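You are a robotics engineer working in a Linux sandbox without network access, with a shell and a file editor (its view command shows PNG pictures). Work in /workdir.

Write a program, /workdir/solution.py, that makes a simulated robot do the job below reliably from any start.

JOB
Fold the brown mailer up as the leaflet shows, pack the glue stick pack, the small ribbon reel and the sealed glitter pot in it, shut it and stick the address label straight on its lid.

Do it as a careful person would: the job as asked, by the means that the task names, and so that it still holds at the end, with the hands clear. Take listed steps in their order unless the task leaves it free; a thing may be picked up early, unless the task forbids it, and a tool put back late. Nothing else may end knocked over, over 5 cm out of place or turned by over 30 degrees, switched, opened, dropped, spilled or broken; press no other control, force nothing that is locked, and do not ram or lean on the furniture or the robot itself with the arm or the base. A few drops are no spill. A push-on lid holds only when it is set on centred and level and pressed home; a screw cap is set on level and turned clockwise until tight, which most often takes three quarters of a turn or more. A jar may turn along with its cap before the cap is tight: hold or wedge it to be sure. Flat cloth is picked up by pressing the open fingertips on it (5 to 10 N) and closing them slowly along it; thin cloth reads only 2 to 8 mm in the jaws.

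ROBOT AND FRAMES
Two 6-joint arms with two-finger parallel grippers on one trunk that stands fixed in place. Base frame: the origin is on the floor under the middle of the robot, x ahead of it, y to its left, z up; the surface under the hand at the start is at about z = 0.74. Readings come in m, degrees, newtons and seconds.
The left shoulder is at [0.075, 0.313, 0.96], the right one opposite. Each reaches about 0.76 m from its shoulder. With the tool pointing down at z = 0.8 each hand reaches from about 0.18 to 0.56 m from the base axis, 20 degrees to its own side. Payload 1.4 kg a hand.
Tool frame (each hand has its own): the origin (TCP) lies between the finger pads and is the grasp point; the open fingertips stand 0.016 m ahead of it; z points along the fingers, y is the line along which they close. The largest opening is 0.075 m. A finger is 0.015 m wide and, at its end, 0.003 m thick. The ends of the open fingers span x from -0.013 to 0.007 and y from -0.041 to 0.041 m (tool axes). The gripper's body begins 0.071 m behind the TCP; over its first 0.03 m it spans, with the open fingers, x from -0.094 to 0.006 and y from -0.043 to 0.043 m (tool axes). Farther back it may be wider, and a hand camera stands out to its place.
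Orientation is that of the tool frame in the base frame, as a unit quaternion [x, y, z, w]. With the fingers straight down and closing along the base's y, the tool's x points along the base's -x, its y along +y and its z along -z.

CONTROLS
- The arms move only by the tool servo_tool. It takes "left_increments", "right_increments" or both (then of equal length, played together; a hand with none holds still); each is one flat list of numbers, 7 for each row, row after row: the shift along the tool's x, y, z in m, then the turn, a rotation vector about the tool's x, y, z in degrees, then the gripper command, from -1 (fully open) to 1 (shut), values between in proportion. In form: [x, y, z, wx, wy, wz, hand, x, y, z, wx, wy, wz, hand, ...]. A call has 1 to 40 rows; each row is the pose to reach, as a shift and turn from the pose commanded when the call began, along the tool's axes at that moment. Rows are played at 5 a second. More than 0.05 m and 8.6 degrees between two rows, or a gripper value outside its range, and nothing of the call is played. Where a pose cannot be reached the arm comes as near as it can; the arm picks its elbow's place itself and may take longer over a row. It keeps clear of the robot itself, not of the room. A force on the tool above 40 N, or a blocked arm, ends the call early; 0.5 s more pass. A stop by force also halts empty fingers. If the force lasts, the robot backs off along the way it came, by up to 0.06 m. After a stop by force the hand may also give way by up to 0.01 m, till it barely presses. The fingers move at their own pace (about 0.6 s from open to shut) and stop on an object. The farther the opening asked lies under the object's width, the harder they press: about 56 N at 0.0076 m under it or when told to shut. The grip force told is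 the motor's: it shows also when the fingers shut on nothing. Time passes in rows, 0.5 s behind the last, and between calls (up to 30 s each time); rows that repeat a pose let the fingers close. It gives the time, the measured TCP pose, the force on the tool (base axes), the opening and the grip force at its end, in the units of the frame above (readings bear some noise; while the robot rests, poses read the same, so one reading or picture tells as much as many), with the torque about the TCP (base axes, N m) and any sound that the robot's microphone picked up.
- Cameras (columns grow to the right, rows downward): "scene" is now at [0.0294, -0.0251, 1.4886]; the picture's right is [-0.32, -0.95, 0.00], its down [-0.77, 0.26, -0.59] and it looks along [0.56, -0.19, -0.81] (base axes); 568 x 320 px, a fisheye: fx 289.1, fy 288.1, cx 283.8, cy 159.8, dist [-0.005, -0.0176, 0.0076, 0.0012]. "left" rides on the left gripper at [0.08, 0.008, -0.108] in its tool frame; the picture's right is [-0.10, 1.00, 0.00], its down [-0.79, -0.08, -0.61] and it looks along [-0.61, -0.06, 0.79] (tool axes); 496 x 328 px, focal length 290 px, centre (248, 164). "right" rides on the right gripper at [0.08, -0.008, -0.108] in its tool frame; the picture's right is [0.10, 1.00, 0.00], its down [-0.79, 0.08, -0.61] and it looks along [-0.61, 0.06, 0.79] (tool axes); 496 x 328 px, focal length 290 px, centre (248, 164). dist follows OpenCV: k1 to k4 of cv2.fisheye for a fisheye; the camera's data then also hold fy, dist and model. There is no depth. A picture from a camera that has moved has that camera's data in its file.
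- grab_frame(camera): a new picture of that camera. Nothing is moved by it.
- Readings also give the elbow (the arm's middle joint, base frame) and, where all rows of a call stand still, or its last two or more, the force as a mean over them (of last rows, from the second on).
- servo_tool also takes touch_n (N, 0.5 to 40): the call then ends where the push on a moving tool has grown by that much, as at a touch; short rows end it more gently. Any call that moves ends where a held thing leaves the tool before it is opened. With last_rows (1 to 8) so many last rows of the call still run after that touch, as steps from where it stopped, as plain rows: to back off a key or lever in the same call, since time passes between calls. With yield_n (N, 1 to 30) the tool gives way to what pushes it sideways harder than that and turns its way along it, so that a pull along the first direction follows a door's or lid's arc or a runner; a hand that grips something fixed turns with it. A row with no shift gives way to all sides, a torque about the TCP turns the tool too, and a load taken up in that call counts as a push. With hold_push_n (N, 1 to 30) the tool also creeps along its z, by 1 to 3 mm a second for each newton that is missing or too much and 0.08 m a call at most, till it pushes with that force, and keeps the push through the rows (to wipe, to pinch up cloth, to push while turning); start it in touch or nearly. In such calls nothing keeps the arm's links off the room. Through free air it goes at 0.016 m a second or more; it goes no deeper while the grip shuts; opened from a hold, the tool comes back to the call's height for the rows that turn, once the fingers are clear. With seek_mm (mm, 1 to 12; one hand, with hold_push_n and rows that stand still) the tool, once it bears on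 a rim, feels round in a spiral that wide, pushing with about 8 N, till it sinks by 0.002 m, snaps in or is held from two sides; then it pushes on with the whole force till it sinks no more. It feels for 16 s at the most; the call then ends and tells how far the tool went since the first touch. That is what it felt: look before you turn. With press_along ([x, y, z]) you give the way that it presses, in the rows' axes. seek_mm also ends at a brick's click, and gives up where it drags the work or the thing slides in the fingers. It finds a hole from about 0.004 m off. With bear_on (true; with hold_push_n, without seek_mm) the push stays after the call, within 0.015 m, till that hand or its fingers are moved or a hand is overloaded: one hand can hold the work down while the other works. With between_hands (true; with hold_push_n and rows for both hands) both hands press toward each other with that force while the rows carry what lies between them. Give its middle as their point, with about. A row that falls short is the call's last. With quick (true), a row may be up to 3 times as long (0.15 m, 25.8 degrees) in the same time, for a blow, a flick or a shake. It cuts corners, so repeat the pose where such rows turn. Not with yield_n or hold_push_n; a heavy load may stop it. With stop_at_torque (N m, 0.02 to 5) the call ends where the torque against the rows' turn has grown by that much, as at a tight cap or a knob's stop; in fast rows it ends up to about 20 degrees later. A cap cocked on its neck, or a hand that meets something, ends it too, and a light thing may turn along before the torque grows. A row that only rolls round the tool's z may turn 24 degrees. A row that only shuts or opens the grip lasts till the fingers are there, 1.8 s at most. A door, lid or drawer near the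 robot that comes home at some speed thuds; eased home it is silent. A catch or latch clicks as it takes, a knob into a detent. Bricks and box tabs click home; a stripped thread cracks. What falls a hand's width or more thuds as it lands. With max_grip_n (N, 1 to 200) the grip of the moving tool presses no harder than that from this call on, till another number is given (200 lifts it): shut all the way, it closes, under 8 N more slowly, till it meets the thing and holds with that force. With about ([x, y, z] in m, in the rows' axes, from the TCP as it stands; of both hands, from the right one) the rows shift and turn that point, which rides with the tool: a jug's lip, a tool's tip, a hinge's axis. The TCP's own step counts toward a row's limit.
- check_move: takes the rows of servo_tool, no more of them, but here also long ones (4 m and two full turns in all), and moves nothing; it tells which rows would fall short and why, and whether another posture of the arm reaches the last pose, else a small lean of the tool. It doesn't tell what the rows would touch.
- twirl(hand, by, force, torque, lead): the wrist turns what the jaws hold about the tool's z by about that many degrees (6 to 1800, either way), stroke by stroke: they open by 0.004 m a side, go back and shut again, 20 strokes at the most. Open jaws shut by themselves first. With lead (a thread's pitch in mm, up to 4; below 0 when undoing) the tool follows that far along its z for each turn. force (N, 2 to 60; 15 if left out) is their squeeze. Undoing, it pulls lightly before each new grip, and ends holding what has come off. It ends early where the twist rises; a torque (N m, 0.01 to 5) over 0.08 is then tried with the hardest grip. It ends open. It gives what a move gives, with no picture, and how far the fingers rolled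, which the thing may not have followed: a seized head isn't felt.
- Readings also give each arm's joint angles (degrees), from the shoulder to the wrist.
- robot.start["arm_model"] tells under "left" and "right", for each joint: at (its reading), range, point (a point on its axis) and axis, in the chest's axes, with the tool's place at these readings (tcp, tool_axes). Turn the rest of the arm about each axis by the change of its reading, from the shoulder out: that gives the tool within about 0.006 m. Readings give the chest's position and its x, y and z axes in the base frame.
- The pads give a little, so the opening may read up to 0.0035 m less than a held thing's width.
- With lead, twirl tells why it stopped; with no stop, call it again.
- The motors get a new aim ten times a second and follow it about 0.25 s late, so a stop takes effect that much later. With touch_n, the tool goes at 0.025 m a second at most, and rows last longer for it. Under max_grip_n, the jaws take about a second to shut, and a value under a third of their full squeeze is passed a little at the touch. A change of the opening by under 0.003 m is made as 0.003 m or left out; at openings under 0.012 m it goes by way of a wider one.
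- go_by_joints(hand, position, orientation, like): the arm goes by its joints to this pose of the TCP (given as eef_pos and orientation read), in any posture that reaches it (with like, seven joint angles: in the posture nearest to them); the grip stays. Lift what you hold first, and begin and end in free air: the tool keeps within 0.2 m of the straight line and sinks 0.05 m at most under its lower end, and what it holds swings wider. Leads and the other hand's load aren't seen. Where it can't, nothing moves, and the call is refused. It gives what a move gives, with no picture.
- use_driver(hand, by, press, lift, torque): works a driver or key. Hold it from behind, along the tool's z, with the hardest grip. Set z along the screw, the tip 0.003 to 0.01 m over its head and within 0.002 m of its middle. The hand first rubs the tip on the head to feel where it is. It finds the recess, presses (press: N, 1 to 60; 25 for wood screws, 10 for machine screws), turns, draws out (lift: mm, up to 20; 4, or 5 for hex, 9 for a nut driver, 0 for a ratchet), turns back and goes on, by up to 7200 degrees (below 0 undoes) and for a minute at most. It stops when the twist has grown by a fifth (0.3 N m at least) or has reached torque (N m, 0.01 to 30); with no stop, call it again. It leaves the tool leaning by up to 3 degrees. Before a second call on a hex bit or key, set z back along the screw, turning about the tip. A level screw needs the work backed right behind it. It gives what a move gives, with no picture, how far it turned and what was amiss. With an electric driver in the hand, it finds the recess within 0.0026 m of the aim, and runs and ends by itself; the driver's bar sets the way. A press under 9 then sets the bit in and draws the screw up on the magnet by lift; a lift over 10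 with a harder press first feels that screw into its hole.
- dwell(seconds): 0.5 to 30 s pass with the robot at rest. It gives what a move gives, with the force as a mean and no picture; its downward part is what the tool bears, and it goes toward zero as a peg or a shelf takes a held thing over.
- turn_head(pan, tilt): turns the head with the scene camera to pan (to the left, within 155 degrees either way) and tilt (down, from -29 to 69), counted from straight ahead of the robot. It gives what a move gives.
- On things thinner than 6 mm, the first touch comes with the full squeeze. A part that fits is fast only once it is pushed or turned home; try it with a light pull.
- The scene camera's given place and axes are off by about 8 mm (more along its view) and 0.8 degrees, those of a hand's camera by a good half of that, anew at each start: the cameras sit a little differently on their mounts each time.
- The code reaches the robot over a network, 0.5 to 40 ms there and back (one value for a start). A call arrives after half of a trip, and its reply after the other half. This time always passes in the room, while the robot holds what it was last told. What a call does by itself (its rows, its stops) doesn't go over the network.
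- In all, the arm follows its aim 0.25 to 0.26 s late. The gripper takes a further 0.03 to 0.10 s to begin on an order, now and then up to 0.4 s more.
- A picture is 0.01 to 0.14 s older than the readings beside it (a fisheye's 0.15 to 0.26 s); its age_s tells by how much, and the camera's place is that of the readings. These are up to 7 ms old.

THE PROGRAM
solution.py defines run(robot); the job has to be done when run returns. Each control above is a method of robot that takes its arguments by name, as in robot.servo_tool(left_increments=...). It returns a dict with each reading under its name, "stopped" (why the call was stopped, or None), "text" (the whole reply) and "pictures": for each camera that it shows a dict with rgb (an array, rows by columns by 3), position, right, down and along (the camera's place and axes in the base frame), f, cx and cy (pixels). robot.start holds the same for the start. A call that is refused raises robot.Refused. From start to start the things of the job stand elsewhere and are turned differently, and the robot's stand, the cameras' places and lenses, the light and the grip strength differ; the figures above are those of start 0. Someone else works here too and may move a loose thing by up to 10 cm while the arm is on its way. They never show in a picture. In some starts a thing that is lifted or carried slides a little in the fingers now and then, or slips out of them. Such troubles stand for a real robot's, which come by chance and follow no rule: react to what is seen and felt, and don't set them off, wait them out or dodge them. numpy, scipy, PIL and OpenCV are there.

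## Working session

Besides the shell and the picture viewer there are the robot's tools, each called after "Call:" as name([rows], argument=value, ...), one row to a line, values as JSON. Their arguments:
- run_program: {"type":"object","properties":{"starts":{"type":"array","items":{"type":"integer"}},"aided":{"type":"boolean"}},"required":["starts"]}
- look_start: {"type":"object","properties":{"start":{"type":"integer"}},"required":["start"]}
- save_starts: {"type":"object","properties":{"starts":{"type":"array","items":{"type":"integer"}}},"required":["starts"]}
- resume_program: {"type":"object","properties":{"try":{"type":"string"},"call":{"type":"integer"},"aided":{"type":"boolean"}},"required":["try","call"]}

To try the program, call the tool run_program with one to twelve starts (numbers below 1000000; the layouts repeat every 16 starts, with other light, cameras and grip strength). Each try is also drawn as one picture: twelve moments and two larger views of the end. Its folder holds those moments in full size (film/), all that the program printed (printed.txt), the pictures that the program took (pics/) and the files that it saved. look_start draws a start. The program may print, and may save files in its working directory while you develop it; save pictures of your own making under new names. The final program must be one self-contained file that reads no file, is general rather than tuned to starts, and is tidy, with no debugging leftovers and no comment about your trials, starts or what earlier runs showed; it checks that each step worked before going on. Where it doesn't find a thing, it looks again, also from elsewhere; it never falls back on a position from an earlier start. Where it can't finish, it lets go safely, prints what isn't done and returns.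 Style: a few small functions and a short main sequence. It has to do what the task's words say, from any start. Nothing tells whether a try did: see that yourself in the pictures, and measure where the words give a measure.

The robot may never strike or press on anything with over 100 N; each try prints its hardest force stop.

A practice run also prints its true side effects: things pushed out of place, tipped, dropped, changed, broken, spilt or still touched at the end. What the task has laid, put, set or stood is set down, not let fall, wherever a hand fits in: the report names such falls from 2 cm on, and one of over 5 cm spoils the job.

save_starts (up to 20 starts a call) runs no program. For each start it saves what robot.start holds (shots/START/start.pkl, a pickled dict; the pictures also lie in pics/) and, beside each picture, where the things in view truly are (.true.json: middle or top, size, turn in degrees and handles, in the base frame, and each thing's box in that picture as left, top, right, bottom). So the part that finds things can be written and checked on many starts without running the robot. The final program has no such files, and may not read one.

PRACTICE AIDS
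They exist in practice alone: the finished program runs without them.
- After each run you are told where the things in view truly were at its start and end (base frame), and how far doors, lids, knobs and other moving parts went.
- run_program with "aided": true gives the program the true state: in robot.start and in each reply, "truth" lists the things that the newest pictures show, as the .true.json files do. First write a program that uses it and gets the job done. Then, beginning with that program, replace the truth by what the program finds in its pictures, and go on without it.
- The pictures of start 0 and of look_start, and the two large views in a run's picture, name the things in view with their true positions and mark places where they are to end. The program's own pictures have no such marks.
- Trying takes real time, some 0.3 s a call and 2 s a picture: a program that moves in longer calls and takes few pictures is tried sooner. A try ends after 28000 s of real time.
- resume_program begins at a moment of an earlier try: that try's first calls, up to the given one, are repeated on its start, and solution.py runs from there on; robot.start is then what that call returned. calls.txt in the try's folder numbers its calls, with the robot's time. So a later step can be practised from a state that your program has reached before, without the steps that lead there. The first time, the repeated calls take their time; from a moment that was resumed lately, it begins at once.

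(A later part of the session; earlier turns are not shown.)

```bash
cd /workdir; cat src/45_things.py src/60_shift.py src/89_job.py src/90_main.py
```

```text
# ---------------------------------------------------------------- finding the items and the label

# The tint tells the thing's own colour by the logarithms of red to green and of green to blue; the share is
# how much of the thing shows it at least, the rest being white. The spread is that of its height and its turns.
Thing = namedtuple('Thing', 'name corners tint share spread')
Sight = namedtuple('Sight', 'centre yaw fit')


def block(*size):
    return np.array([(x, y, z) for x in (-1, 1) for y in (-1, 1) for z in (-1, 1)]) * size / 2


def drum(diameter, height):
    return np.array([(cosd(a), sind(a), z) for a in range(0, 360, 12) for z in (-1, 1)]) * [diameter, diameter, height] / 2


PACK = Thing('glue stick pack', block(0.028, 0.104, 0.018), lambda warm, yellow: (warm < -0.3) & (yellow < 0.35), 0.3, (0.004, 20, 4, 40))
REEL = Thing('ribbon reel', drum(0.053, 0.022), lambda warm, yellow: warm > 0.48, 0, (0.004, 1, 15, 15))
POT = Thing('glitter pot', drum(0.039, 0.025), lambda warm, yellow: (warm < 0) & (yellow > 0.35), 0.08, (0.004, 1, 15, 15))
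LABEL = Thing('label', block(0.05, 0.075, 0), lambda warm, yellow: warm == np.inf, 0, (0.002, 20, 2, 2))


def white_masks(red, blue):
    """Guesses at what is white: a disc round a reel's dark hub, all above some brightness, or pale patches that edges enclose."""
    smooth = cv2.GaussianBlur(blue, (0, 0), 1.2)
    hub = cv2.erode(smooth, cv2.circle(np.zeros((19, 19), np.uint8), (9, 9), 9, 1)) - cv2.dilate(smooth, np.ones((3, 3)))
    if hub.max() > 0.35:
        yield cv2.circle(np.zeros(blue.shape, np.uint8), cv2.minMaxLoc(hub)[3], 27, 1, -1) > 0
    for drop in np.arange(0.08, 1.3, 0.06):
        yield blue > blue.max() - drop
    slope = np.linalg.norm(np.gradient(cv2.GaussianBlur(np.dstack([red, blue]), (0, 0), 0.8), axis=(0, 1)), axis=(0, 3))
    pale = (red - blue < 0.35) & (blue > np.percentile(blue, 90) - 0.6)
    for least in 0.02, 0.03, 0.045, 0.07:
        _, patches, stats, _ = cv2.connectedComponentsWithStats(np.uint8(slope < least), connectivity=4)
        small = (stats[:, cv2.CC_STAT_AREA] > 80) & (stats[:, cv2.CC_STAT_AREA] < 5000)
        yield cv2.dilate(np.uint8(small[patches] & pale & (slope < least)), np.ones((5, 5))) > 0


def outlines(view, camera, thing, near, reach):
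    """The convex outlines of blobs in the thing's colours, as they would lie on a level plane round a point."""
    corner, kernel = near[:2] - reach, np.ones((9, 9))
    cells = np.stack(np.meshgrid(*[np.arange(0, 2 * reach, 0.001)] * 2), -1) + corner
    pixels = np.float32(project(view.picture, camera, np.dstack([cells, np.full(cells.shape[:2], near[2])])))
    red, green, blue = cv2.split(np.log(cv2.remap(np.float32(view.picture['rgb']), pixels, None, cv2.INTER_LINEAR) + 8))
    tinted = cv2.morphologyEx(np.uint8(thing.tint(red - green, green - blue)), cv2.MORPH_OPEN, np.ones((3, 3)))
    for white in [red - green < -glare for glare in (9, 0.18, 0.1)] if thing is PACK else white_masks(red, blue):
        mask = cv2.morphologyEx(cv2.morphologyEx(tinted | white, cv2.MORPH_CLOSE, kernel), cv2.MORPH_OPEN, kernel)
        for blob in cv2.findContours(mask, cv2.RETR_LIST, cv2.CHAIN_APPROX_SIMPLE)[0]:
            (x, y, w, h), hull, area = cv2.boundingRect(blob), cv2.convexHull(blob), -cv2.contourArea(blob, True)
            if area > 0.75 * cv2.contourArea(hull) and tinted[y:y + h, x:x + w].sum() >= thing.share * area:
                yield np.float32(hull[:, 0] / 1000 + corner)


def shadow(points, eye, height):
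    """The convex outline that these points cover, seen from the eye, on a plane at this height."""
    flat = eye[:2] + (points - eye)[:, :2] * (height - eye[2]) / (points - eye)[:, 2:]
    return flat[cv2.convexHull(np.float32(flat), returnPoints=False)[:, 0]]


def beyond(hull, points):
    out = unit(np.roll(hull, -1, 0) - hull) @ [[0, -1], [1, 0]]
    return (points @ out.T - (hull * out).sum(1)).max(1)


def fit_outline(thing, outline, eye, height):
    """The pose in which the thing would show this outline, and how well it does (0 to 1)."""
    middle, size, angle = cv2.minAreaRect(outline)
    start, ring = np.r_[middle, height, (angle + 90 * (size[0] > size[1])) % 180 - 180, 0, 0], np.vstack([outline, outline[:1]])
    run = np.r_[0, np.cumsum(np.linalg.norm(np.diff(ring, axis=0), axis=1))]
    points, spread = between(np.linspace(0, run[-1], 48), run, ring).T, np.r_[0.02, 0.02, thing.spread]

    def hull(change):
        pose = start + change * spread
        return shadow(pose[:3] + Rotation.from_euler('ZXY', pose[3:], degrees=True).apply(thing.corners), eye, height)

    best = least_squares(lambda change: np.r_[np.arcsinh(beyond(hull(change), points) / 0.002), change], np.zeros(6), max_nfev=20)
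    areas = [cv2.contourArea(np.float32(shape)) for shape in (outline, hull(best.x))]
    pose = start + best.x * spread
    return Sight(pose[:3], pose[3], min(areas) / max(areas) - best.cost / 60)


def sight(state, view, thing, near, reach):
    """Where the picture shows the thing, within reach of a point and at about its height; None if nowhere."""
    camera, (width, length, _) = true_camera(state, view)[0], np.ptp(thing.corners, axis=0)
    postures = [thing] + [thing._replace(corners=thing.corners[:, ::-1], spread=PACK.spread)] * (thing in (PACK, POT))
    sights = [fit_outline(posture, outline, camera[0], near[2]) for outline in outlines(view, camera, thing, near, reach)
              if 0.55 < cv2.contourArea(outline) / width / length < 2.5 and 0.8 < max(cv2.minAreaRect(outline)[1]) / length < 2.2
              for posture in postures]
    return max((seen for seen in sights if seen.fit > 0.5), key=lambda seen: seen.fit, default=None)


def sight_label(state, view, near, yaw, tilt=0):
    """The pose, close to this one, in which the label's rim is brightest against its surroundings; None if there is none."""
    camera, random = true_camera(state, view)[0], np.random.default_rng(0)
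    image = cv2.GaussianBlur(np.log(np.float32(view.picture['rgb'][..., 2]) + 8), (0, 0), 0.7)
    outward = np.repeat([X, Y, -X, -Y], 10, 0)
    rim = (outward + np.tile(np.linspace(-0.9, 0.9, 10), 4)[:, None] * np.cross(Z, outward)) * LABEL.corners.max(0)
    spread = np.array([0.03, 0.03, 0.008, 12, 6, 3])
    start, changes = np.r_[near, yaw, tilt, 0], random.uniform(-1, 1, (12000, 6)) * [1, 1, 0.5, 1, 0.5, 0]
    for width in 0.003, 0.003, 0.002, 0.002, 0.0015, 0.001, 0.001:
        poses = start + changes * spread
        R = Rotation.from_euler('ZXY', poses[:, 3:], degrees=True)
        inner, outer = (sample(image, project(view.picture, camera, poses[:, None, :3] + (rim + side * outward) @ R.inv().as_matrix()))
                        for side in (-width, width))
        fits = np.nan_to_num(np.tanh((inner - outer) / 0.3)).mean(1) - 0.03 * (changes[:, 2:] ** 2).sum(1)
        best = np.argsort(-fits)[:30]
        changes = changes[best].repeat(50, 0) + random.normal(0, width, (1500, 6)) * [25, 25, 70, 50, 70, 70]
    return Sight(poses[best, :3].mean(0), poses[best, 3].mean(), fits[best[0]]) if fits[best[0]] > 0.62 else None


# ---------------------------------------------------------------- sliding the blank about

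class Room:
    """Where the table is free, from a picture of it with the flat blank."""
    CELL, CORNER = 0.004, np.array([0.1, -0.6])

    def __init__(self, state, view):
        cells = np.stack(np.meshgrid(np.arange(190), np.arange(300), indexing='ij'), -1) * self.CELL + self.CORNER
        table, camera, mailer = np.dstack([cells, np.full(cells.shape[:2], TABLE)]), true_camera(state, view)[0], Place(state[POSE])
        pixels = project(view.picture, camera, table)
        light = np.log(np.nan_to_num(sample(view.light, pixels)) + 10)
        tint = np.nan_to_num(sample(view.brown / (view.light + 10), pixels))
        hidden = cv2.dilate(np.uint8(panel_at((table - mailer.origin) @ mailer.axes) >= 0), np.ones((7, 7))) > 0
        hidden |= behind_arms(state, view, camera[0], table.reshape(-1, 3)).reshape(hidden.shape)
        middle = ~hidden & (np.linalg.norm(cells - [0.45, -0.05], axis=2) < 0.25)
        plain = (np.abs(tint - np.median(tint[middle])) < 0.1) & (np.abs(light - np.median(light[middle])) < 0.5)
        plain &= np.hypot(*np.gradient(cv2.GaussianBlur(light, (0, 0), 0.7))) < 0.05
        on_table = (plain & ~hidden)[:, 75:225].sum(1) > 0.4 * (~hidden)[:, 75:225].sum(1)
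        first = min(60, np.convolve(on_table, np.ones(6), 'valid').argmax())
        taken = ~plain & ~hidden
        taken[:first + 4] = False
        taken = cv2.morphologyEx(np.uint8(taken), cv2.MORPH_OPEN, np.ones((2, 2)))
        self.edge = self.CORNER[0] + first * self.CELL
        self.distance = (cv2.distanceTransform(1 - taken, cv2.DIST_L2, 5) - cv2.distanceTransform(taken, cv2.DIST_L2, 5)) * self.CELL

    def clearance(self, points):
        cell = np.int32(np.clip((points[..., :2] - self.CORNER) / self.CELL + 0.5, 0, np.array(self.distance.shape) - 1))
        return self.distance[cell[..., 0], cell[..., 1]]

    def gap(self, balls):
        """How far these balls stay from what stands about: the label's feeder on the right, low things on the left."""
        above = balls[:, 2] - TABLE - np.where(balls[:, 1] < 0, 0.078, 0.04)
        return (np.hypot(np.maximum(0, self.clearance(balls)), np.maximum(0, above)) - balls[:, 3]).min()

    def place_for(self, outline, wish, nearest):
        """The pose like the one wished, and no nearer than an x, at which these points (u, v) are clear of other things."""
        places = np.array([(x, y) for x in np.arange(max(nearest, self.edge + 0.07), 0.45, 0.005) for y in np.arange(-0.16, 0.08, 0.005)])
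        lack = np.maximum(0, 0.02 - self.clearance(places[:, None] + outline @ spin(wish[2] * Z)[:2, :2].T))
        return np.r_[places[np.argmin(np.linalg.norm(places - wish[:2], axis=1) + 20 * lack.mean(1) + 5 * lack.max(1))], wish[2]]


OUTER = np.flatnonzero(np.all([panel_at(RIM_POINT + 0.02 * RIM_OUT @ spin(a * Z)) < 0 for a in (-50, 0, 50)], axis=0))
CENTRE = np.r_[np.argwhere(PANEL_MAP >= 0).mean(0)[::-1] / 1000 - 0.3, 0]
DRAG_RADIUS = 0.115  # the mean distance of the blank's friction from its centre


def followed(poses, changes):
    """Poses, or points, after changes that are given in the poses' own axes."""
    shift = (changes[..., 0] + 1j * changes[..., 1]) * np.exp(1j * np.radians(poses[..., 2]))
    return poses + np.stack(np.broadcast_arrays(shift.real, shift.imag, changes[..., 2]), -1)


def strokes():
    """Pushes on the rim of the flat blank: the changes of its pose and the fingertip's path, in its axes at the outset."""
    changes, paths = [], []
    for k in OUTER[::3]:
        for push in -RIM_OUT[k] @ np.array([spin(a * Z) for a in (-10, 0, 10)]):
            lever = np.cross(RIM_POINT[k] - CENTRE, push)[2] + 1e-6
            pole = CENTRE + np.cross(Z, push) * DRAG_RADIUS ** 2 / lever
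            reach = np.linalg.norm(RIM_POINT[k] - pole) * np.sign(lever)
            for length in (length for length in (0.025, 0.05, 0.08, 0.12, 0.17, 0.23) if length < 0.09 + abs(lever)):
                changes.append(followed(pole + np.outer(np.linspace(0, np.degrees(length / reach), 7), Z), -pole))
                point = RIM_POINT[k] * [1, 1, 0]
                paths.append(np.vstack([point + 0.014 * RIM_OUT[k], followed(changes[-1], point + 0.004 * RIM_OUT[k])]))
    return np.array(changes), np.array(paths)


def misses(poses, goal):
    """How far poses are from the goal, with a degree of yaw counted as 1.5 mm."""
    return np.hypot(np.linalg.norm((followed(poses, CENTRE) - followed(goal, CENTRE))[..., :2], axis=-1), 0.0015 * wrap(poses[..., 2] - goal[2]))


def lean_for(hand, tips):
    """How far a tool has to lean to reach these points of the table."""
    return np.interp(np.linalg.norm(tips[..., :2] - shoulder(hand)[:2], axis=-1), (0.43, 0.6, 0.62), (0, 40, 90))


def stroke_costs(room, pose, changes, paths):
    """What speaks against each stroke: other things in the way, the table's edge, and a leaning finger that would dig in."""
    rims, tips = followed(followed(pose, changes[:, ::2, None]), RIM_POINT[OUTER[::3]] * [1, 1, 0]), followed(pose, paths)[..., :2]
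    clear = np.minimum(room.clearance(rims), rims[..., 0] - STAND[0]).min(2)
    pushes, awkward = unit(np.gradient(tips, axis=1)), []
    for hand in SIDE:
        lean = lean_for(hand, tips).max(1)
        awkward.append((lean > 40) | (sind(lean) * (pushes * unit(tips - shoulder(hand)[:2])).sum(2).max(1) > 0.3))
    barred = np.all(awkward, axis=0) | (room.clearance(tips).min(1) < 0.035) | (tips[..., 0].min(1) < max(room.edge + 0.02, 0.25))
    return barred + 10 * np.maximum(0, np.minimum(0.01, clear[:, 0]) - clear.min(1))


def stroke_ways(rig, pose, path):
    """A hand and its ways along this path round the blank; None if neither can follow it."""
    tips = followed(pose, path) * [1, 1, 0] + TABLE * Z
    for hand in sorted(SIDE, key=lambda hand: lean_for(hand, tips).max()):
        for roll in 90, -90:
            ways = [touching(tip, from_shoulder(hand, tip, min(40, lean_for(hand, tips).max()), 0, roll), force=1.8 * push - 1.5 * Z, step=0.006)
                    for tip, push in zip(tips, unit(np.gradient(tips, axis=0)))]
            if (all(way.R[:, 2] @ (way.force * [1, 1, 0]) < 0.6 and rig.room.gap(hand_balls(*way[:3])[2:]) > 0.008 for way in ways)
                    and rig.reaches(hand, [raised(ways[0], 0.03), ways[0], ways[4], ways[-1], raised(ways[-1], 0.03)])):
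                return hand, ways


def best_stroke(rig, goal, changes, paths):
    """Search for a few strokes that bring the blank near the goal. Tells the first one's hand and ways, and the pose after it."""
    pose, spent, first, queue, visited, plans = rig.known.pose, 0., None, [], [], []
    while len(plans) < 60 and not (plans and misses(pose, goal) < 0.012):
        visited.append(pose)
        ends, costs = followed(pose, changes[:, -1]), spent + 0.005 + stroke_costs(rig.room, pose, changes, paths)
        queue += [(rank, k, costs[k], ends[k], pose, first) for k, rank in enumerate(costs + misses(ends, goal)) if rank < 1]
        queue.sort(key=lambda entry: -entry[0])
        stroke = None
        while queue and not stroke:
            rank, k, spent, pose, start, first = queue.pop()
            stroke = misses(np.array(visited), pose).min() > 0.014 and stroke_ways(rig, start, paths[k])
        if not stroke:
            break
        first = first or (*stroke, pose)
        plans.append((rank + misses(pose, goal), first))
    if not plans:
        raise Trouble('the blank is out of reach')
    return min(plans, key=lambda plan: plan[0])[1]


def turn_flat_blank(rig, goal):
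    """Push the blank by its rim till it lies near the goal."""
    pushes = strokes()
    for count in range(12):
        if misses(rig.known.pose, goal) < 0.018 + 0.002 * count:
            return
        hand, ways, end = best_stroke(rig, goal, *pushes)
        come_down(rig, {hand: ways[0]})
        rig.move({hand: [raised(ways[0], -0.003)._replace(step=0.004)]})
        floor = (rig.pose(hand)[0] - ways[0].tip) * Z
        rig.known.reset(POSE, end, (0.01, 0.01, 5))
        rig.move({hand: [way._replace(tip=way.tip + floor) for way in ways]})
        let_go(rig, {hand: ways[-1]}, 0.06)
        park(rig, hand)
        locate(rig)
    raise Trouble('the blank could not be turned')


# ---------------------------------------------------------------- the job

def first_place(room):
    """Where the blank is to lie across the table, with room for a hand at its front edge."""
    return room.place_for(np.vstack([RIM_POINT[OUTER, :2], [(u, -0.14) for u in (-0.06, -0.01, 0.04)]]), np.array([0.38, 0.03, 180]), 0.35)


def second_place(room):
    """Where the mailer is to face the robot, with room for its side walls, its open lid and the hands."""
    needed = [(u, v) for u in np.linspace(-0.215, 0.23, 12) for v in np.arange(-0.06, 0.11, 0.02)] + [(u, 0.19) for u in np.arange(-0.08, 0.1, 0.02)]
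    return room.place_for(np.array(needed), np.array([0.405, -0.04, -90]), 0.39)


def get_ready(rig):
    """Find the blank and the free room on the table, and learn the errors of both arms."""
    park(rig, *SIDE, wide=True)
    rig.known.state[POSE] = 0.42, -0.05, 0
    view = find_mailer(rig, range(0, 360, 5))
    rig.room = Room(rig.known.state, view)
    for hand in SIDE:
        calibrate(rig, hand)


def start_walls(rig):
    """Turn the blank so that it lies between the hands, and give its back and front creases a first bend."""
    if rig.known.angle('back') < 12:
        turn_flat_blank(rig, first_place(rig.room))
    start_back_wall(rig)
    start_front_wall(rig)


def fold_back_wall(rig):
    if rig.known.angle('back') < 80:
        bend_back_wall(rig)


def face_mailer(rig):
    """Turn the mailer's front to the robot, in a place with room on both sides."""
    goal = second_place(rig.room)
    if misses(rig.known.pose, goal) > 0.015:
        carry(rig, goal)


def fold_front_wall(rig):
    if rig.known.angle('back') > LEANING + 6:
        lean_lid(rig)
    if rig.known.angle('front') < 78:
        bend_front_wall(rig)


def fold_ears(rig, hand):
    hold = hold_base(rig, OTHER[hand], 20)
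    for wall in 'back', 'front':
        if rig.known.angle(f'{hand} {wall} ear') < 70:
            bend_ear(rig, hand, wall)
    let_go(rig, {OTHER[hand]: hold})


def roll_wall(rig, hand):
    """Raise a side wall, roll its inner wall over the ears and press the tab home, unless it has clicked and stands."""
    angle = lambda panel: rig.known.angle(f'{hand} {panel}')
    if angle('outer') < 80 or not rig.clicks:
        hold, rig.clicks = hold_base(rig, OTHER[hand], 17), 0
        if angle('outer') < 80 and angle('top') + max(0, angle('inner')) < 30:
            raise_side(rig, hand)
            crease_top(rig, hand)
        if angle('outer') < 80 and hand == 'right':
            square_walls(rig)
        roll_side(rig, hand)
        click_tab(rig, hand, seat_tab(rig, hand))
        let_go(rig, {OTHER[hand]: hold})
    for panel in 'outer', 'top', 'inner':
        rig.known.expect(f'{hand} {panel}', 90 if rig.clicks else 55, 1)
    if not rig.clicks:
        raise Trouble('the tab did not click')


def fold_wing(rig, hand):
    hold = hold_middle(rig, OTHER[hand])
    bend_wing(rig, hand)
    rig.arrive({OTHER[hand]: [hold._replace(force=0 * Z, step=0.02), backed(hold, 0.07), backed(hold, 0.16)]})


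def fold_flap(rig):
    hold = hold_wall(rig, 'left', 14)
    bend_flap(rig, 'right')
    let_go(rig, {'left': hold}, 0.03)


def pack(rig, thing):
    if 'left' not in rig.load or rig.width('left') < 0.01:
        slipped = rig.load.pop('left', None)
        park(rig, 'left', wide=True)
        seen, mailer = search(rig, thing, [0.45, 0.2, TABLE + 0.022], 0.38), rig.mailer()
        if slipped and np.all(np.abs((seen.centre - mailer.origin) @ mailer.axes[:, :2]) < [0.08, 0.05]):
            return
        pick(rig, thing, seen)
    lay_in(rig, thing)


def shut(rig):
    hold = hold_wall(rig, 'left', 18)
    tuck_flap(rig)
    let_go(rig, {'left': hold}, 0.03)
    park(rig, 'left')
    press_lid(rig)


def stick_label(rig):
    if 'right' not in rig.load and not label_on_lid(rig):
        peel_label(rig)
    if 'right' in rig.load:
        lay_label(rig, *line_up_label(rig))
    rub_label(rig)
    if not label_on_lid(rig):
        raise Trouble('the label is not on the lid')


# Each step names the creases that are measured after it, with the least angles that they have to show.
TRIES = 4
Step = namedtuple('Step', 'name action arguments goals')
JOB = [
    Step('finding the blank', get_ready, (), {}),
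    Step('starting the walls', start_walls, (), {'back': 20, 'front': 10}),
    Step('folding the back wall', fold_back_wall, (), {'back': 80}),
    Step('turning the mailer', face_mailer, (), {'back': 70}),
    Step('folding the front wall', fold_front_wall, (), {'back': 60, 'front': 78}),
    *(Step(f'folding the {hand} ears', fold_ears, (hand,), {'back': 60, 'front': 70, f'{hand} back ear': 70, f'{hand} front ear': 70})
      for hand in ('left', 'right')),
    *(step for hand in ('right', 'left') for step in (
        Step(f'starting the {hand} wall', start_side, (hand,), {f'{hand} outer': 14}),
        Step(f'rolling the {hand} wall', roll_wall, (hand,), {f'{hand} outer': 80, f'{hand} inner': 70}))),
    *(Step(f'folding the {hand} wing', fold_wing, (hand,), {'lid': -60, f'{hand} wing': 80}) for hand in ('right', 'left')),
    Step('folding the tuck flap', fold_flap, (), {'lid': -60, 'flap': 35}),
    *(Step(f'packing the {thing.name}', pack, (thing,), {'lid': -80, 'flap': 20}) for thing in (PACK, REEL, POT)),
    Step('shutting the lid', shut, (), {'lid': 85}),
    Step('sticking the label on', stick_label, (), {'lid': 85})]


def carry_out(rig, step):
    """Do a step and look whether it worked; if not, back off and do it again."""
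    trouble = None
    for _ in range(TRIES):
        try:
            if trouble:
                retreat(rig, *SIDE)
                survey(rig, step.goals)
            step.action(rig, *step.arguments)
            survey(rig, step.goals)
            for crease, least in step.goals.items():
                if rig.known.angle(crease) < least:
                    raise Trouble(f'the {crease} did not stay bent')
            return
        except (Trouble, ValueError, rig.robot.Refused) as error:
            trouble = error
    raise Trouble(trouble)


def leave(rig):
    """Put back what is still held, and take both hands out of the way."""
    retreat(rig, *SIDE)
    for hand, (taken, _) in rig.load.items():
        park(rig, hand)
        rig.arrive({hand: [raised(taken, 0.07)._replace(opening=0.), raised(taken, 0.003)._replace(opening=0., step=0.01)]})
        rig.grip(hand, taken.opening, max_grip_n=200)
        rig.arrive({hand: [backed(taken, 0.07)]})
    park(rig, *SIDE, wide=True)


def run(robot):
    rig, undone = Rig(robot), list(JOB)
    try:
        while undone:
            carry_out(rig, undone[0])
            undone.pop(0)
    except Trouble as trouble:
        print(f'Gave up because {trouble}. Not done:', ', '.join(step.name for step in undone))
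    try:
        leave(rig)
    except Trouble as trouble:
        print(f'The hands may not be clear: {trouble}')
```

```bash
cd /workdir; cat src/70_fold.py src/75_sides.py
```

```text
# ---------------------------------------------------------------- bending creases

class Hinge:
    """A point of a crease, with the directions of its panel when flat and when folded square."""

    def __init__(self, rig, crease, at=0., angles=None):
        panel, known = PANELS[crease], rig.known
        R, t, _ = fold(known.pose, [(angles or {}).get(name, known.angle(name)) for name in CREASES])
        R, t = R[NAMES.index(panel.parent)], t[NAMES.index(panel.parent)]
        self.point = R @ (panel.crease + at * np.abs(np.cross(panel.way, Z))) + t
        self.flat, self.square = R @ panel.way, R @ Z
        self.crease, self.length = crease, np.ptp(panel.outline @ np.cross(panel.way, Z))

    def along(self, angle):
        return cosd(angle) * self.flat + sind(angle) * self.square

    def push(self, angle, radius, R, effort=1., gap=0., opening=0.):
        """The way in which a fingertip holds the panel at this angle from its outer side; of open fingers, the rear one."""
        normal = self.along(angle + 90)
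        force = effort * CREASE_STIFFNESS * self.length * (0.45 * angle + 5.5) / radius * normal
        way = touching(self.point + radius * self.along(angle) - (HALF_CARD + gap) * normal, R, normal, force)
        return way._replace(tip=way.tip - (opening / 2 + 0.003 * (opening > 0)) * self.outer(R), opening=opening)

    def outer(self, R):
        return R[:, 1] * np.sign(R[:, 1] @ self.flat)


CREASE_STIFFNESS = 0.0367  # N m per degree of spring-back and metre of crease
LEANING = 76               # the back wall rests at this angle till the side walls are rolled
KEPT = 0.6                 # the part of a bend that stays after it has been held


def bear(rig, hand, way, direction):
    """Push on along a direction till the soft arm has truly come to this way."""
    extra = 0.
    for _ in range(3):
        lack = (way.tip + FLEX * way.force - rig.pose(hand)[0]) @ direction
        if abs(lack) < 0.0015:
            break
        extra = np.clip(extra + 1.2 * lack, -0.025, 0.025)
        rig.move({hand: [way._replace(tip=way.tip + extra * direction)]})


def edge_way(hinge, angle, height=0., radius=0.156, force=0 * Z, step=0.012):
    """The way that puts the outer finger's pad at the front edge of the blank, as that turns about the back crease."""
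    R = frame(-Z - np.tan(np.radians(6)) * hinge.flat, np.cross(Z, hinge.flat))
    return Way(hinge.point + radius * hinge.along(angle) + (height - HALF_CARD) * Z - 0.015 * hinge.outer(R), R, 0.03, force, step)


def lift_edge(rig, hinge, newtons, top=60):
    """Press a pad against the edge and lead it up by friction; hold it there and let it spring back. Tells whether it came along."""
    way = lambda *args, **options: edge_way(hinge, *args, **options)
    rig.arrive({'left': [way(0, 0.09, 0.168, step=0.04), way(0, 0.012, 0.168, step=0.04)]})
    rig.move({'left': [way(0, -0.005, 0.168, step=0.004)]})
    floor = (rig.pose('left')[0] - way(0).tip)[2]
    held = lambda angle, lift, part=1: way(angle, floor, force=part * (lift * hinge.along(angle + 90) - newtons * hinge.along(angle)))
    ways = [way(0, floor, 0.168), way(0, floor - 0.001, 0.152, step=0.004), held(0, -1)]
    rig.move({'left': ways + [held(angle, 0.27 * newtons * min(1, angle / 20)) for angle in range(10, top + 1, 10)]})
    lifted = np.linalg.norm(rig.pose('left')[0] - way(0, floor, 0).tip) > 0.142
    if lifted:
        rig.wait(6)
    ways, off = [held(top * part, 2, easing) for part, easing in ((0.87, 0.7), (0.73, 0.4), (KEPT, 0))], way(KEPT * top, 0, 0.171)
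    rig.arrive({'left': (ways if lifted else []) + [off, raised(off, 0.03)]})
    return lifted


def start_back_wall(rig):
    """Hold the back wall down and lift the blank's front edge, which leaves the base standing off the table."""
    mailer, hinge = rig.mailer(), Hinge(rig, 'back', 0.03)
    hinge.flat = -hinge.flat
    hold = touching(mailer.at(0.03, 0.085, 0.003), mailer.tool(0, 30, 0))
    come_down(rig, {'right': hold})
    for newtons in 8, 8, 9, 7.5:
        try:
            press(rig, 'right', hold, 18)
            if rig.known.angle('back') > 18 or lift_edge(rig, hinge, newtons):
                break
        except Trouble:
            retreat(rig, 'left')
    let_go(rig, {'right': hold})
    rig.known.expect('back', 27, 8)


def bend(rig, hand, hinge, way, start, top, seconds=10):
    """Lead a panel along these ways to the top angle, hold it there, and let it spring back."""
    rig.move({hand: [way(angle, effort=min(1, (angle - start + 5) / 25)) for angle in np.linspace(start, top, 12)]})
    bear(rig, hand, way(top), hinge.along(top + 90))
    rig.wait(seconds)
    ways = [way(top - (1 - KEPT) * top * part, effort=1 - part) for part in np.linspace(0.2, 1, 5)]
    ways.append(way(KEPT * top, effort=0, gap=0.015))
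    rig.arrive({hand: [*ways, backed(ways[-1], 0.07)]})
    rig.known.expect(hinge.crease, KEPT * top, 6)


def bend_back_wall(rig, top=147):
    """Hold the base and push the back wall over from behind."""
    hold = touching(rig.mailer().at(0, -0.035, 0.003), rig.mailer().tool(0, -52, 0))
    come_down(rig, {'left': hold}, 0.12)
    press(rig, 'left', hold, 13)
    mailer, hinge, now = locate(rig), Hinge(rig, 'back'), rig.known.angle('back')

    def way(angle, effort=1., gap=0.):
        radius = np.interp(angle, (45, 70, 90, 110, 135), (0.18, 0.115, 0.09, 0.07, 0.056))
        R = mailer.tool(0, np.interp(angle, (38, 58, 112), (40, 62, 10)), 0)
        push = hinge.push(angle, radius, R, effort * np.interp(angle, (138, 148), (1, 1.7)), gap)
        return push._replace(force=push.force - np.interp(angle, (130, 145), (0.35, 0.1)) * np.linalg.norm(push.force) * hinge.along(angle))

    first = way(now, effort=0, gap=0.023)
    rig.arrive({'right': [backed(first, 0.12), backed(first, 0.04), first]})
    bend(rig, 'right', hinge, way, now, top)
    rig.arrive({'left': [hold._replace(step=0.02), backed(hold, 0.06)]})
    rig.known.expect('lid', 0, 4)
    for hand in SIDE:
        rig.known.expect(f'{hand} back ear', -25, 4)


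def start_front_wall(rig):
    """Put a finger under the front wall while the base stands off the table, press the base down and lift the wall a little."""
    mailer, hinge = rig.mailer(), Hinge(rig, 'front', 0.03)
    hold = touching(mailer.at(0.03, 0.01, 0.003), mailer.tool(0, 25, 0))
    under, lifting = (hinge.push(angle, 0.036, mailer.tool(0, -46, 0), effort) for angle, effort in ((32, 0), (40, 0.9)))
    rig.arrive({'left': [backed(under, 0.12), backed(under, 0.06), under], 'right': [raised(hold, h) for h in (0.09, 0.05, 0.03)]})
    press(rig, 'right', hold, 18)
    rig.move({'left': [lifting]})
    bear(rig, 'left', lifting, hinge.along(130))
    rig.wait(1)
    rig.arrive({'left': [under, backed(under, 0.07)]})
    let_go(rig, {'right': hold})
    rig.known.expect('front', 23, 6)


def carry(rig, goal):
    """Take the mailer by its standing flap and slide it to the goal."""
    start, back = rig.known.pose, rig.known.angle('back')
    places = [Place(pose) for pose in np.linspace(start, [*goal[:2], start[2] + wrap(goal[2] - start[2])], 7)]
    ways = [Way(place.at(0, 0.0515 + 0.177 * cosd(back), 0.177), place.tool(38, 0, 0), step=0.015) for place in places]
    first, last = ways[0]._replace(opening=OPEN), ways[-1]._replace(opening=0.04)
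    rig.arrive({'right': [backed(first, 0.05), first]})
    if rig.grip('right', 0) < 0.001:
        raise Trouble('the flap was missed')
    rig.move({'right': [way._replace(tip=way.tip + 0.004 * Z) for way in ways] + ways[-1:]})
    rig.grip('right', last.opening)
    rig.arrive({'right': [backed(last, 0.05)]})
    rig.known.reset(POSE, goal, (0.006, 0.006, 4))
    park(rig, 'right')


def nudge(rig, hand, hinge, radius, R, end):
    """Push a wall to an angle at which the friction of its crease will keep it."""
    start = rig.known.angle(hinge.crease)
    sense = np.sign(end - start)

    def way(angle, gap=0., moment=0.):
        normal = sense * hinge.along(angle + 90)
        return touching(hinge.point + radius * hinge.along(angle) - (HALF_CARD + gap) * normal, R, normal, moment / radius * normal)

    first, last = way(start, 0.024), way(end, 0, 0.12)
    rig.arrive({hand: [backed(first, 0.06), first]})
    rig.move({hand: [way(start), last]})
    rig.arrive({hand: [first, backed(first, 0.06)]})
    rig.known.expect(hinge.crease, end, 3)


def lean_lid(rig):
    hold = hold_base(rig, 'left', 12)
    nudge(rig, 'right', Hinge(rig, 'back', 0.05), 0.13, rig.mailer().tool(42, -30, 0), LEANING)
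    let_go(rig, {'left': hold})


def bend_front_wall(rig, top=146):
    """Hold the base and push the front wall over with the pad of an open hand."""
    mailer, hinge, now = rig.mailer(), Hinge(rig, 'front', 0.065), rig.known.angle('front')
    hold = touching(mailer.at(0.082, 0.022, 0.003), mailer.tool(32, -3, 179))

    def way(angle, **options):
        push = hinge.push(angle, 0.042, mailer.tool(-32, -28, 180), opening=np.interp(angle, (40, 110), (0.05, 0.02)), **options)
        return push._replace(tip=push.tip + 0.011 * (hinge.along(angle) - hinge.along(max(angle, 62))))

    first = way(now, effort=0)
    first = first._replace(tip=first.tip + 0.012 * hinge.flat)
    entry = [hold._replace(tip=hold.tip + mailer.axes @ shift) for shift in ((0.04, -0.02, 0.11), (0.008, -0.012, 0.045), (0, 0, 0.012))]
    rig.arrive({'right': entry, 'left': [raised(first, h) for h in (0.1, 0.05, 0.02)]})
    press(rig, 'right', hold, 20)
    rig.move({'left': [first._replace(step=0.004)]})
    bend(rig, 'left', hinge, way, now, top)
    rig.arrive({'right': [hold._replace(step=0.02), *entry[1::-1]]})
    for hand in SIDE:
        rig.known.expect(f'{hand} front ear', -17, 4)


def hold_base(rig, hand, newtons=18):
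    """Press the middle of the base down, from the hand's own side."""
    mailer = rig.mailer(hand)
    hold = touching(mailer.at(0.02, 0.005, 0.003), mailer.tool(35, -20, -10))
    come_down(rig, {hand: hold})
    return press(rig, hand, hold, newtons)


def bend_ear(rig, hand, wall, top=148):
    """Push an ear round its crease, low down so that its wall isn't bent back."""
    mailer, ear = rig.mailer(hand), f'{hand} {wall} ear'
    hinge, now = Hinge(rig, ear, 0.061 if wall == 'back' else -0.061), rig.known.angle(ear)
    tools = ((35, 0, 260), (30, -33, 207)) if wall == 'back' else ((16, -20, 220), (31, 4, 210))

    def way(angle, effort=1., gap=0.):
        push = hinge.push(angle, 0.036, mailer.tool(*between(angle, (-25, 140), tools)), 0.65 * effort, gap)
        return push._replace(force=push.force - effort * (angle > 90) * Z)

    first = way(now, effort=0, gap=0.016)
    rig.arrive({hand: [backed(first, 0.1), backed(first, 0.04), first]})
    bend(rig, hand, hinge, way, now, top)


def square_walls(rig):
    """Push the back and front walls upright against their ears, with the base held."""
    mailer = rig.mailer()
    beside = Way(mailer.at(0.17, 0.02, 0.16), mailer.tool(40, 0, 0))
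    rig.arrive({'right': [beside]})
    nudge(rig, 'right', Hinge(rig, 'back', 0.108), 0.112, beside.R, 97)
    rig.arrive({'right': [beside]})
    nudge(rig, 'right', Hinge(rig, 'front', 0.068), 0.044, mailer.tool(30, -14, 0), 96)
    for wall in 'front', 'back':
        rig.known.expect(wall, 89, 2)


# ---------------------------------------------------------------- rolling the side walls

def jaws(mailer, inner, outer, push=(0, 0), v=-11, forward=29):
    """The way that puts the two fingertips at these places (u, w, in mm) and pushes with this force (u, w)."""
    (u, w), (du, dw) = np.add(inner, outer) / 2000, np.subtract(outer, inner)
    return Way(mailer.at(u, v / 1000, w), mailer.tool(np.degrees(np.arctan2(-dw, du)), -forward, 270), np.hypot(du, dw) / 1000,
               push[0] * mailer.u + push[1] * Z, 0.01)


def start_side(rig, hand):
    """Hold a side wall down and tip the mailer toward it by the front wall, which leaves the side standing off the table."""
    mailer, lifter, hinge = rig.mailer(hand), OTHER[hand], Hinge(rig, f'{hand} outer')
    hold = touching(mailer.at(0.13, -0.025, 0.003), mailer.tool(25, -32, 270))
    turns = [spin(angle * np.cross(Z, mailer.u)) for angle in np.linspace(0, 40, 6)]
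    for lean in 40, 47:
        tip, R = mailer.at(-0.045, -0.0515, 0.033), mailer.tool(-lean, 0, 180)
        ways = [Way(hinge.point + turn @ (tip - hinge.point), turn @ R, step=0.015) for turn in turns]
        if rig.reaches(lifter, ways):
            break
    beside = ways[0]._replace(opening=0.035)
    rig.arrive({hand: [raised(hold, 0.09), raised(hold, 0.012)], lifter: [raised(beside, 0.07), beside]})
    press(rig, hand, hold, 15)
    if rig.grip(lifter, 0) < 0.001:
        raise Trouble('the front wall was missed')
    rig.move({lifter: [way._replace(force=Z) for way in ways]})
    rig.wait(10)
    rig.move({lifter: ways[:2:-1]})
    let_go(rig, {hand: hold})
    rig.move({lifter: ways[2::-1]})
    rig.grip(lifter, beside.opening)
    let_go(rig, {lifter: beside}, 0.07)
    rig.known.expect(hinge.crease, 23, 5)


def raise_side(rig, hand):
    """Put a pad under the edge of the side wall and lift it nearly upright."""
    over = lambda mailer: Way(mailer.at(0.176, -0.02, 0.012), mailer.tool(8, -20, 270), 0.06)
    rig.arrive({hand: [raised(over(rig.mailer(hand)), 0.09)]})
    rig.glance(hand)
    mailer, hinge = rig.mailer(hand), Hinge(rig, f'{hand} outer', -0.02)

    def way(angle, lean, opening, newtons=1.5):
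        R, normal = mailer.tool(lean, -20, 270), hinge.along(angle + 90)
        pad = hinge.point + 0.092 * hinge.along(angle) - (HALF_CARD + 0.0165 * np.tan(np.radians(max(0, 90 - lean - angle)))) * normal
        return Way(pad - opening / 2 * hinge.outer(R), R, opening, newtons * normal, 0.012)

    rig.arrive({hand: [raised(over(mailer), 0.012)]})
    rig.move({hand: [way(22, 22, 0.06, 0), way(30, 32, 0.055), way(45, 35, 0.045), way(60, 25, 0.035), way(78, 5, 0.03), way(60, 25, 0.03, 0.5)]})


def crease_top(rig, hand):
    """Take the inner wall up to the outer one between the jaws, and bend the stiff crease there alone."""
    mailer, hinge = rig.mailer(hand), Hinge(rig, f'{hand} outer', -0.024)

    def way(outer, top, depth, opening=0., newtons=0.):
        tip = hinge.point + 0.053 * hinge.along(outer) + depth * hinge.along(outer + top)
        return Way(tip, mailer.tool(90 - outer - top, -20, 270), opening, newtons * hinge.along(outer + 90), 0.01)

    rig.move({hand: [way(42, 4, 0.03, 0.03), way(42, 2, 0.0025, 0.03)]})
    if rig.grip(hand, 0) < 0.001:
        raise Trouble('the side wall was missed')
    for outer, top, n in (34, 20, -1.5), (24, 45, -2.5), (14, 78, -2.5):
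        rig.move({hand: [way(outer, top, 0.003, 0, n)]})
    rig.move({hand: [way(40, 42, 0.003)]})
    rig.grip(hand, 0.025)
    rig.arrive({hand: [way(40, 42, 0.07, 0.025)]})
    rig.known.expect(f'{hand} outer', 40, 5)
    rig.known.expect(f'{hand} top', 42, 3)


def roll_side(rig, hand):
    """Lead the inner wall over the ears and down, till its foot is between the jaws."""
    mailer = rig.mailer(hand)
    way = lambda *args: jaws(mailer, *args)
    first = way((186, 48), (195, 44))
    rig.arrive({hand: [raised(first, 0.065), first]})
    rig.move({hand: [way((160, 57), (170, 52)), way((135, 74), (153, 66)), way((108, 80), (140, 60), (-1, -0.5)), way((84, 68), (142, 26), (-1, -2))]})
    for step in (way((68, 70), (107, 36), (-2, -2)), way((54, 68), (91, 38), (-3, -2)), way((49, 52), (91, 30), (-1, -4)),
                 way((49, 30), (91, 22), (0, -3.5)), way((49, 14), (91, 14), (0, -2))):
        rig.move({hand: [step]})
        if (rig.pose(hand)[0] - step.tip) @ mailer.u > 0.02:
            raise Trouble('the side wall jammed')


def seat_tab(rig, hand):
    """Pinch the inner wall's foot to the outer wall, then draw it down so that its tab enters the slot. Tells where the wall stands."""
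    mailer = rig.mailer(hand)
    way = lambda *args: jaws(mailer, *args)
    for push in (6, -7), (7, -9), (5, -11):
        shut, drawn = way((81, 15), (91, 15))._replace(opening=0.), way((81, 13), (97, 13), push)
        step_through(rig, hand, [way((60, 14), (91, 14)), shut])
        wall = (rig.pose(hand)[0] - mailer.origin) @ mailer.u - 0.001
        step_through(rig, hand, [drawn._replace(opening=0.), drawn, way((77, 11), (93, 11))])
        if rig.clicks:
            break
    last = way((72, 11), (98, 11))
    rig.grip(hand, last.opening)
    rig.arrive({hand: [backed(last, 0.075)]})
    return wall


def click_tab(rig, hand, wall):
    mailer = rig.mailer(hand)
    top = touching(mailer.at(wall - 0.001, -0.005, 0.058), mailer.tool(0, -29, 270))
    rig.arrive({hand: [raised(top, 0.025), raised(top, 0.012)]})
    press(rig, hand, top, 9)
    let_go(rig, {hand: top}, 0.04)
```

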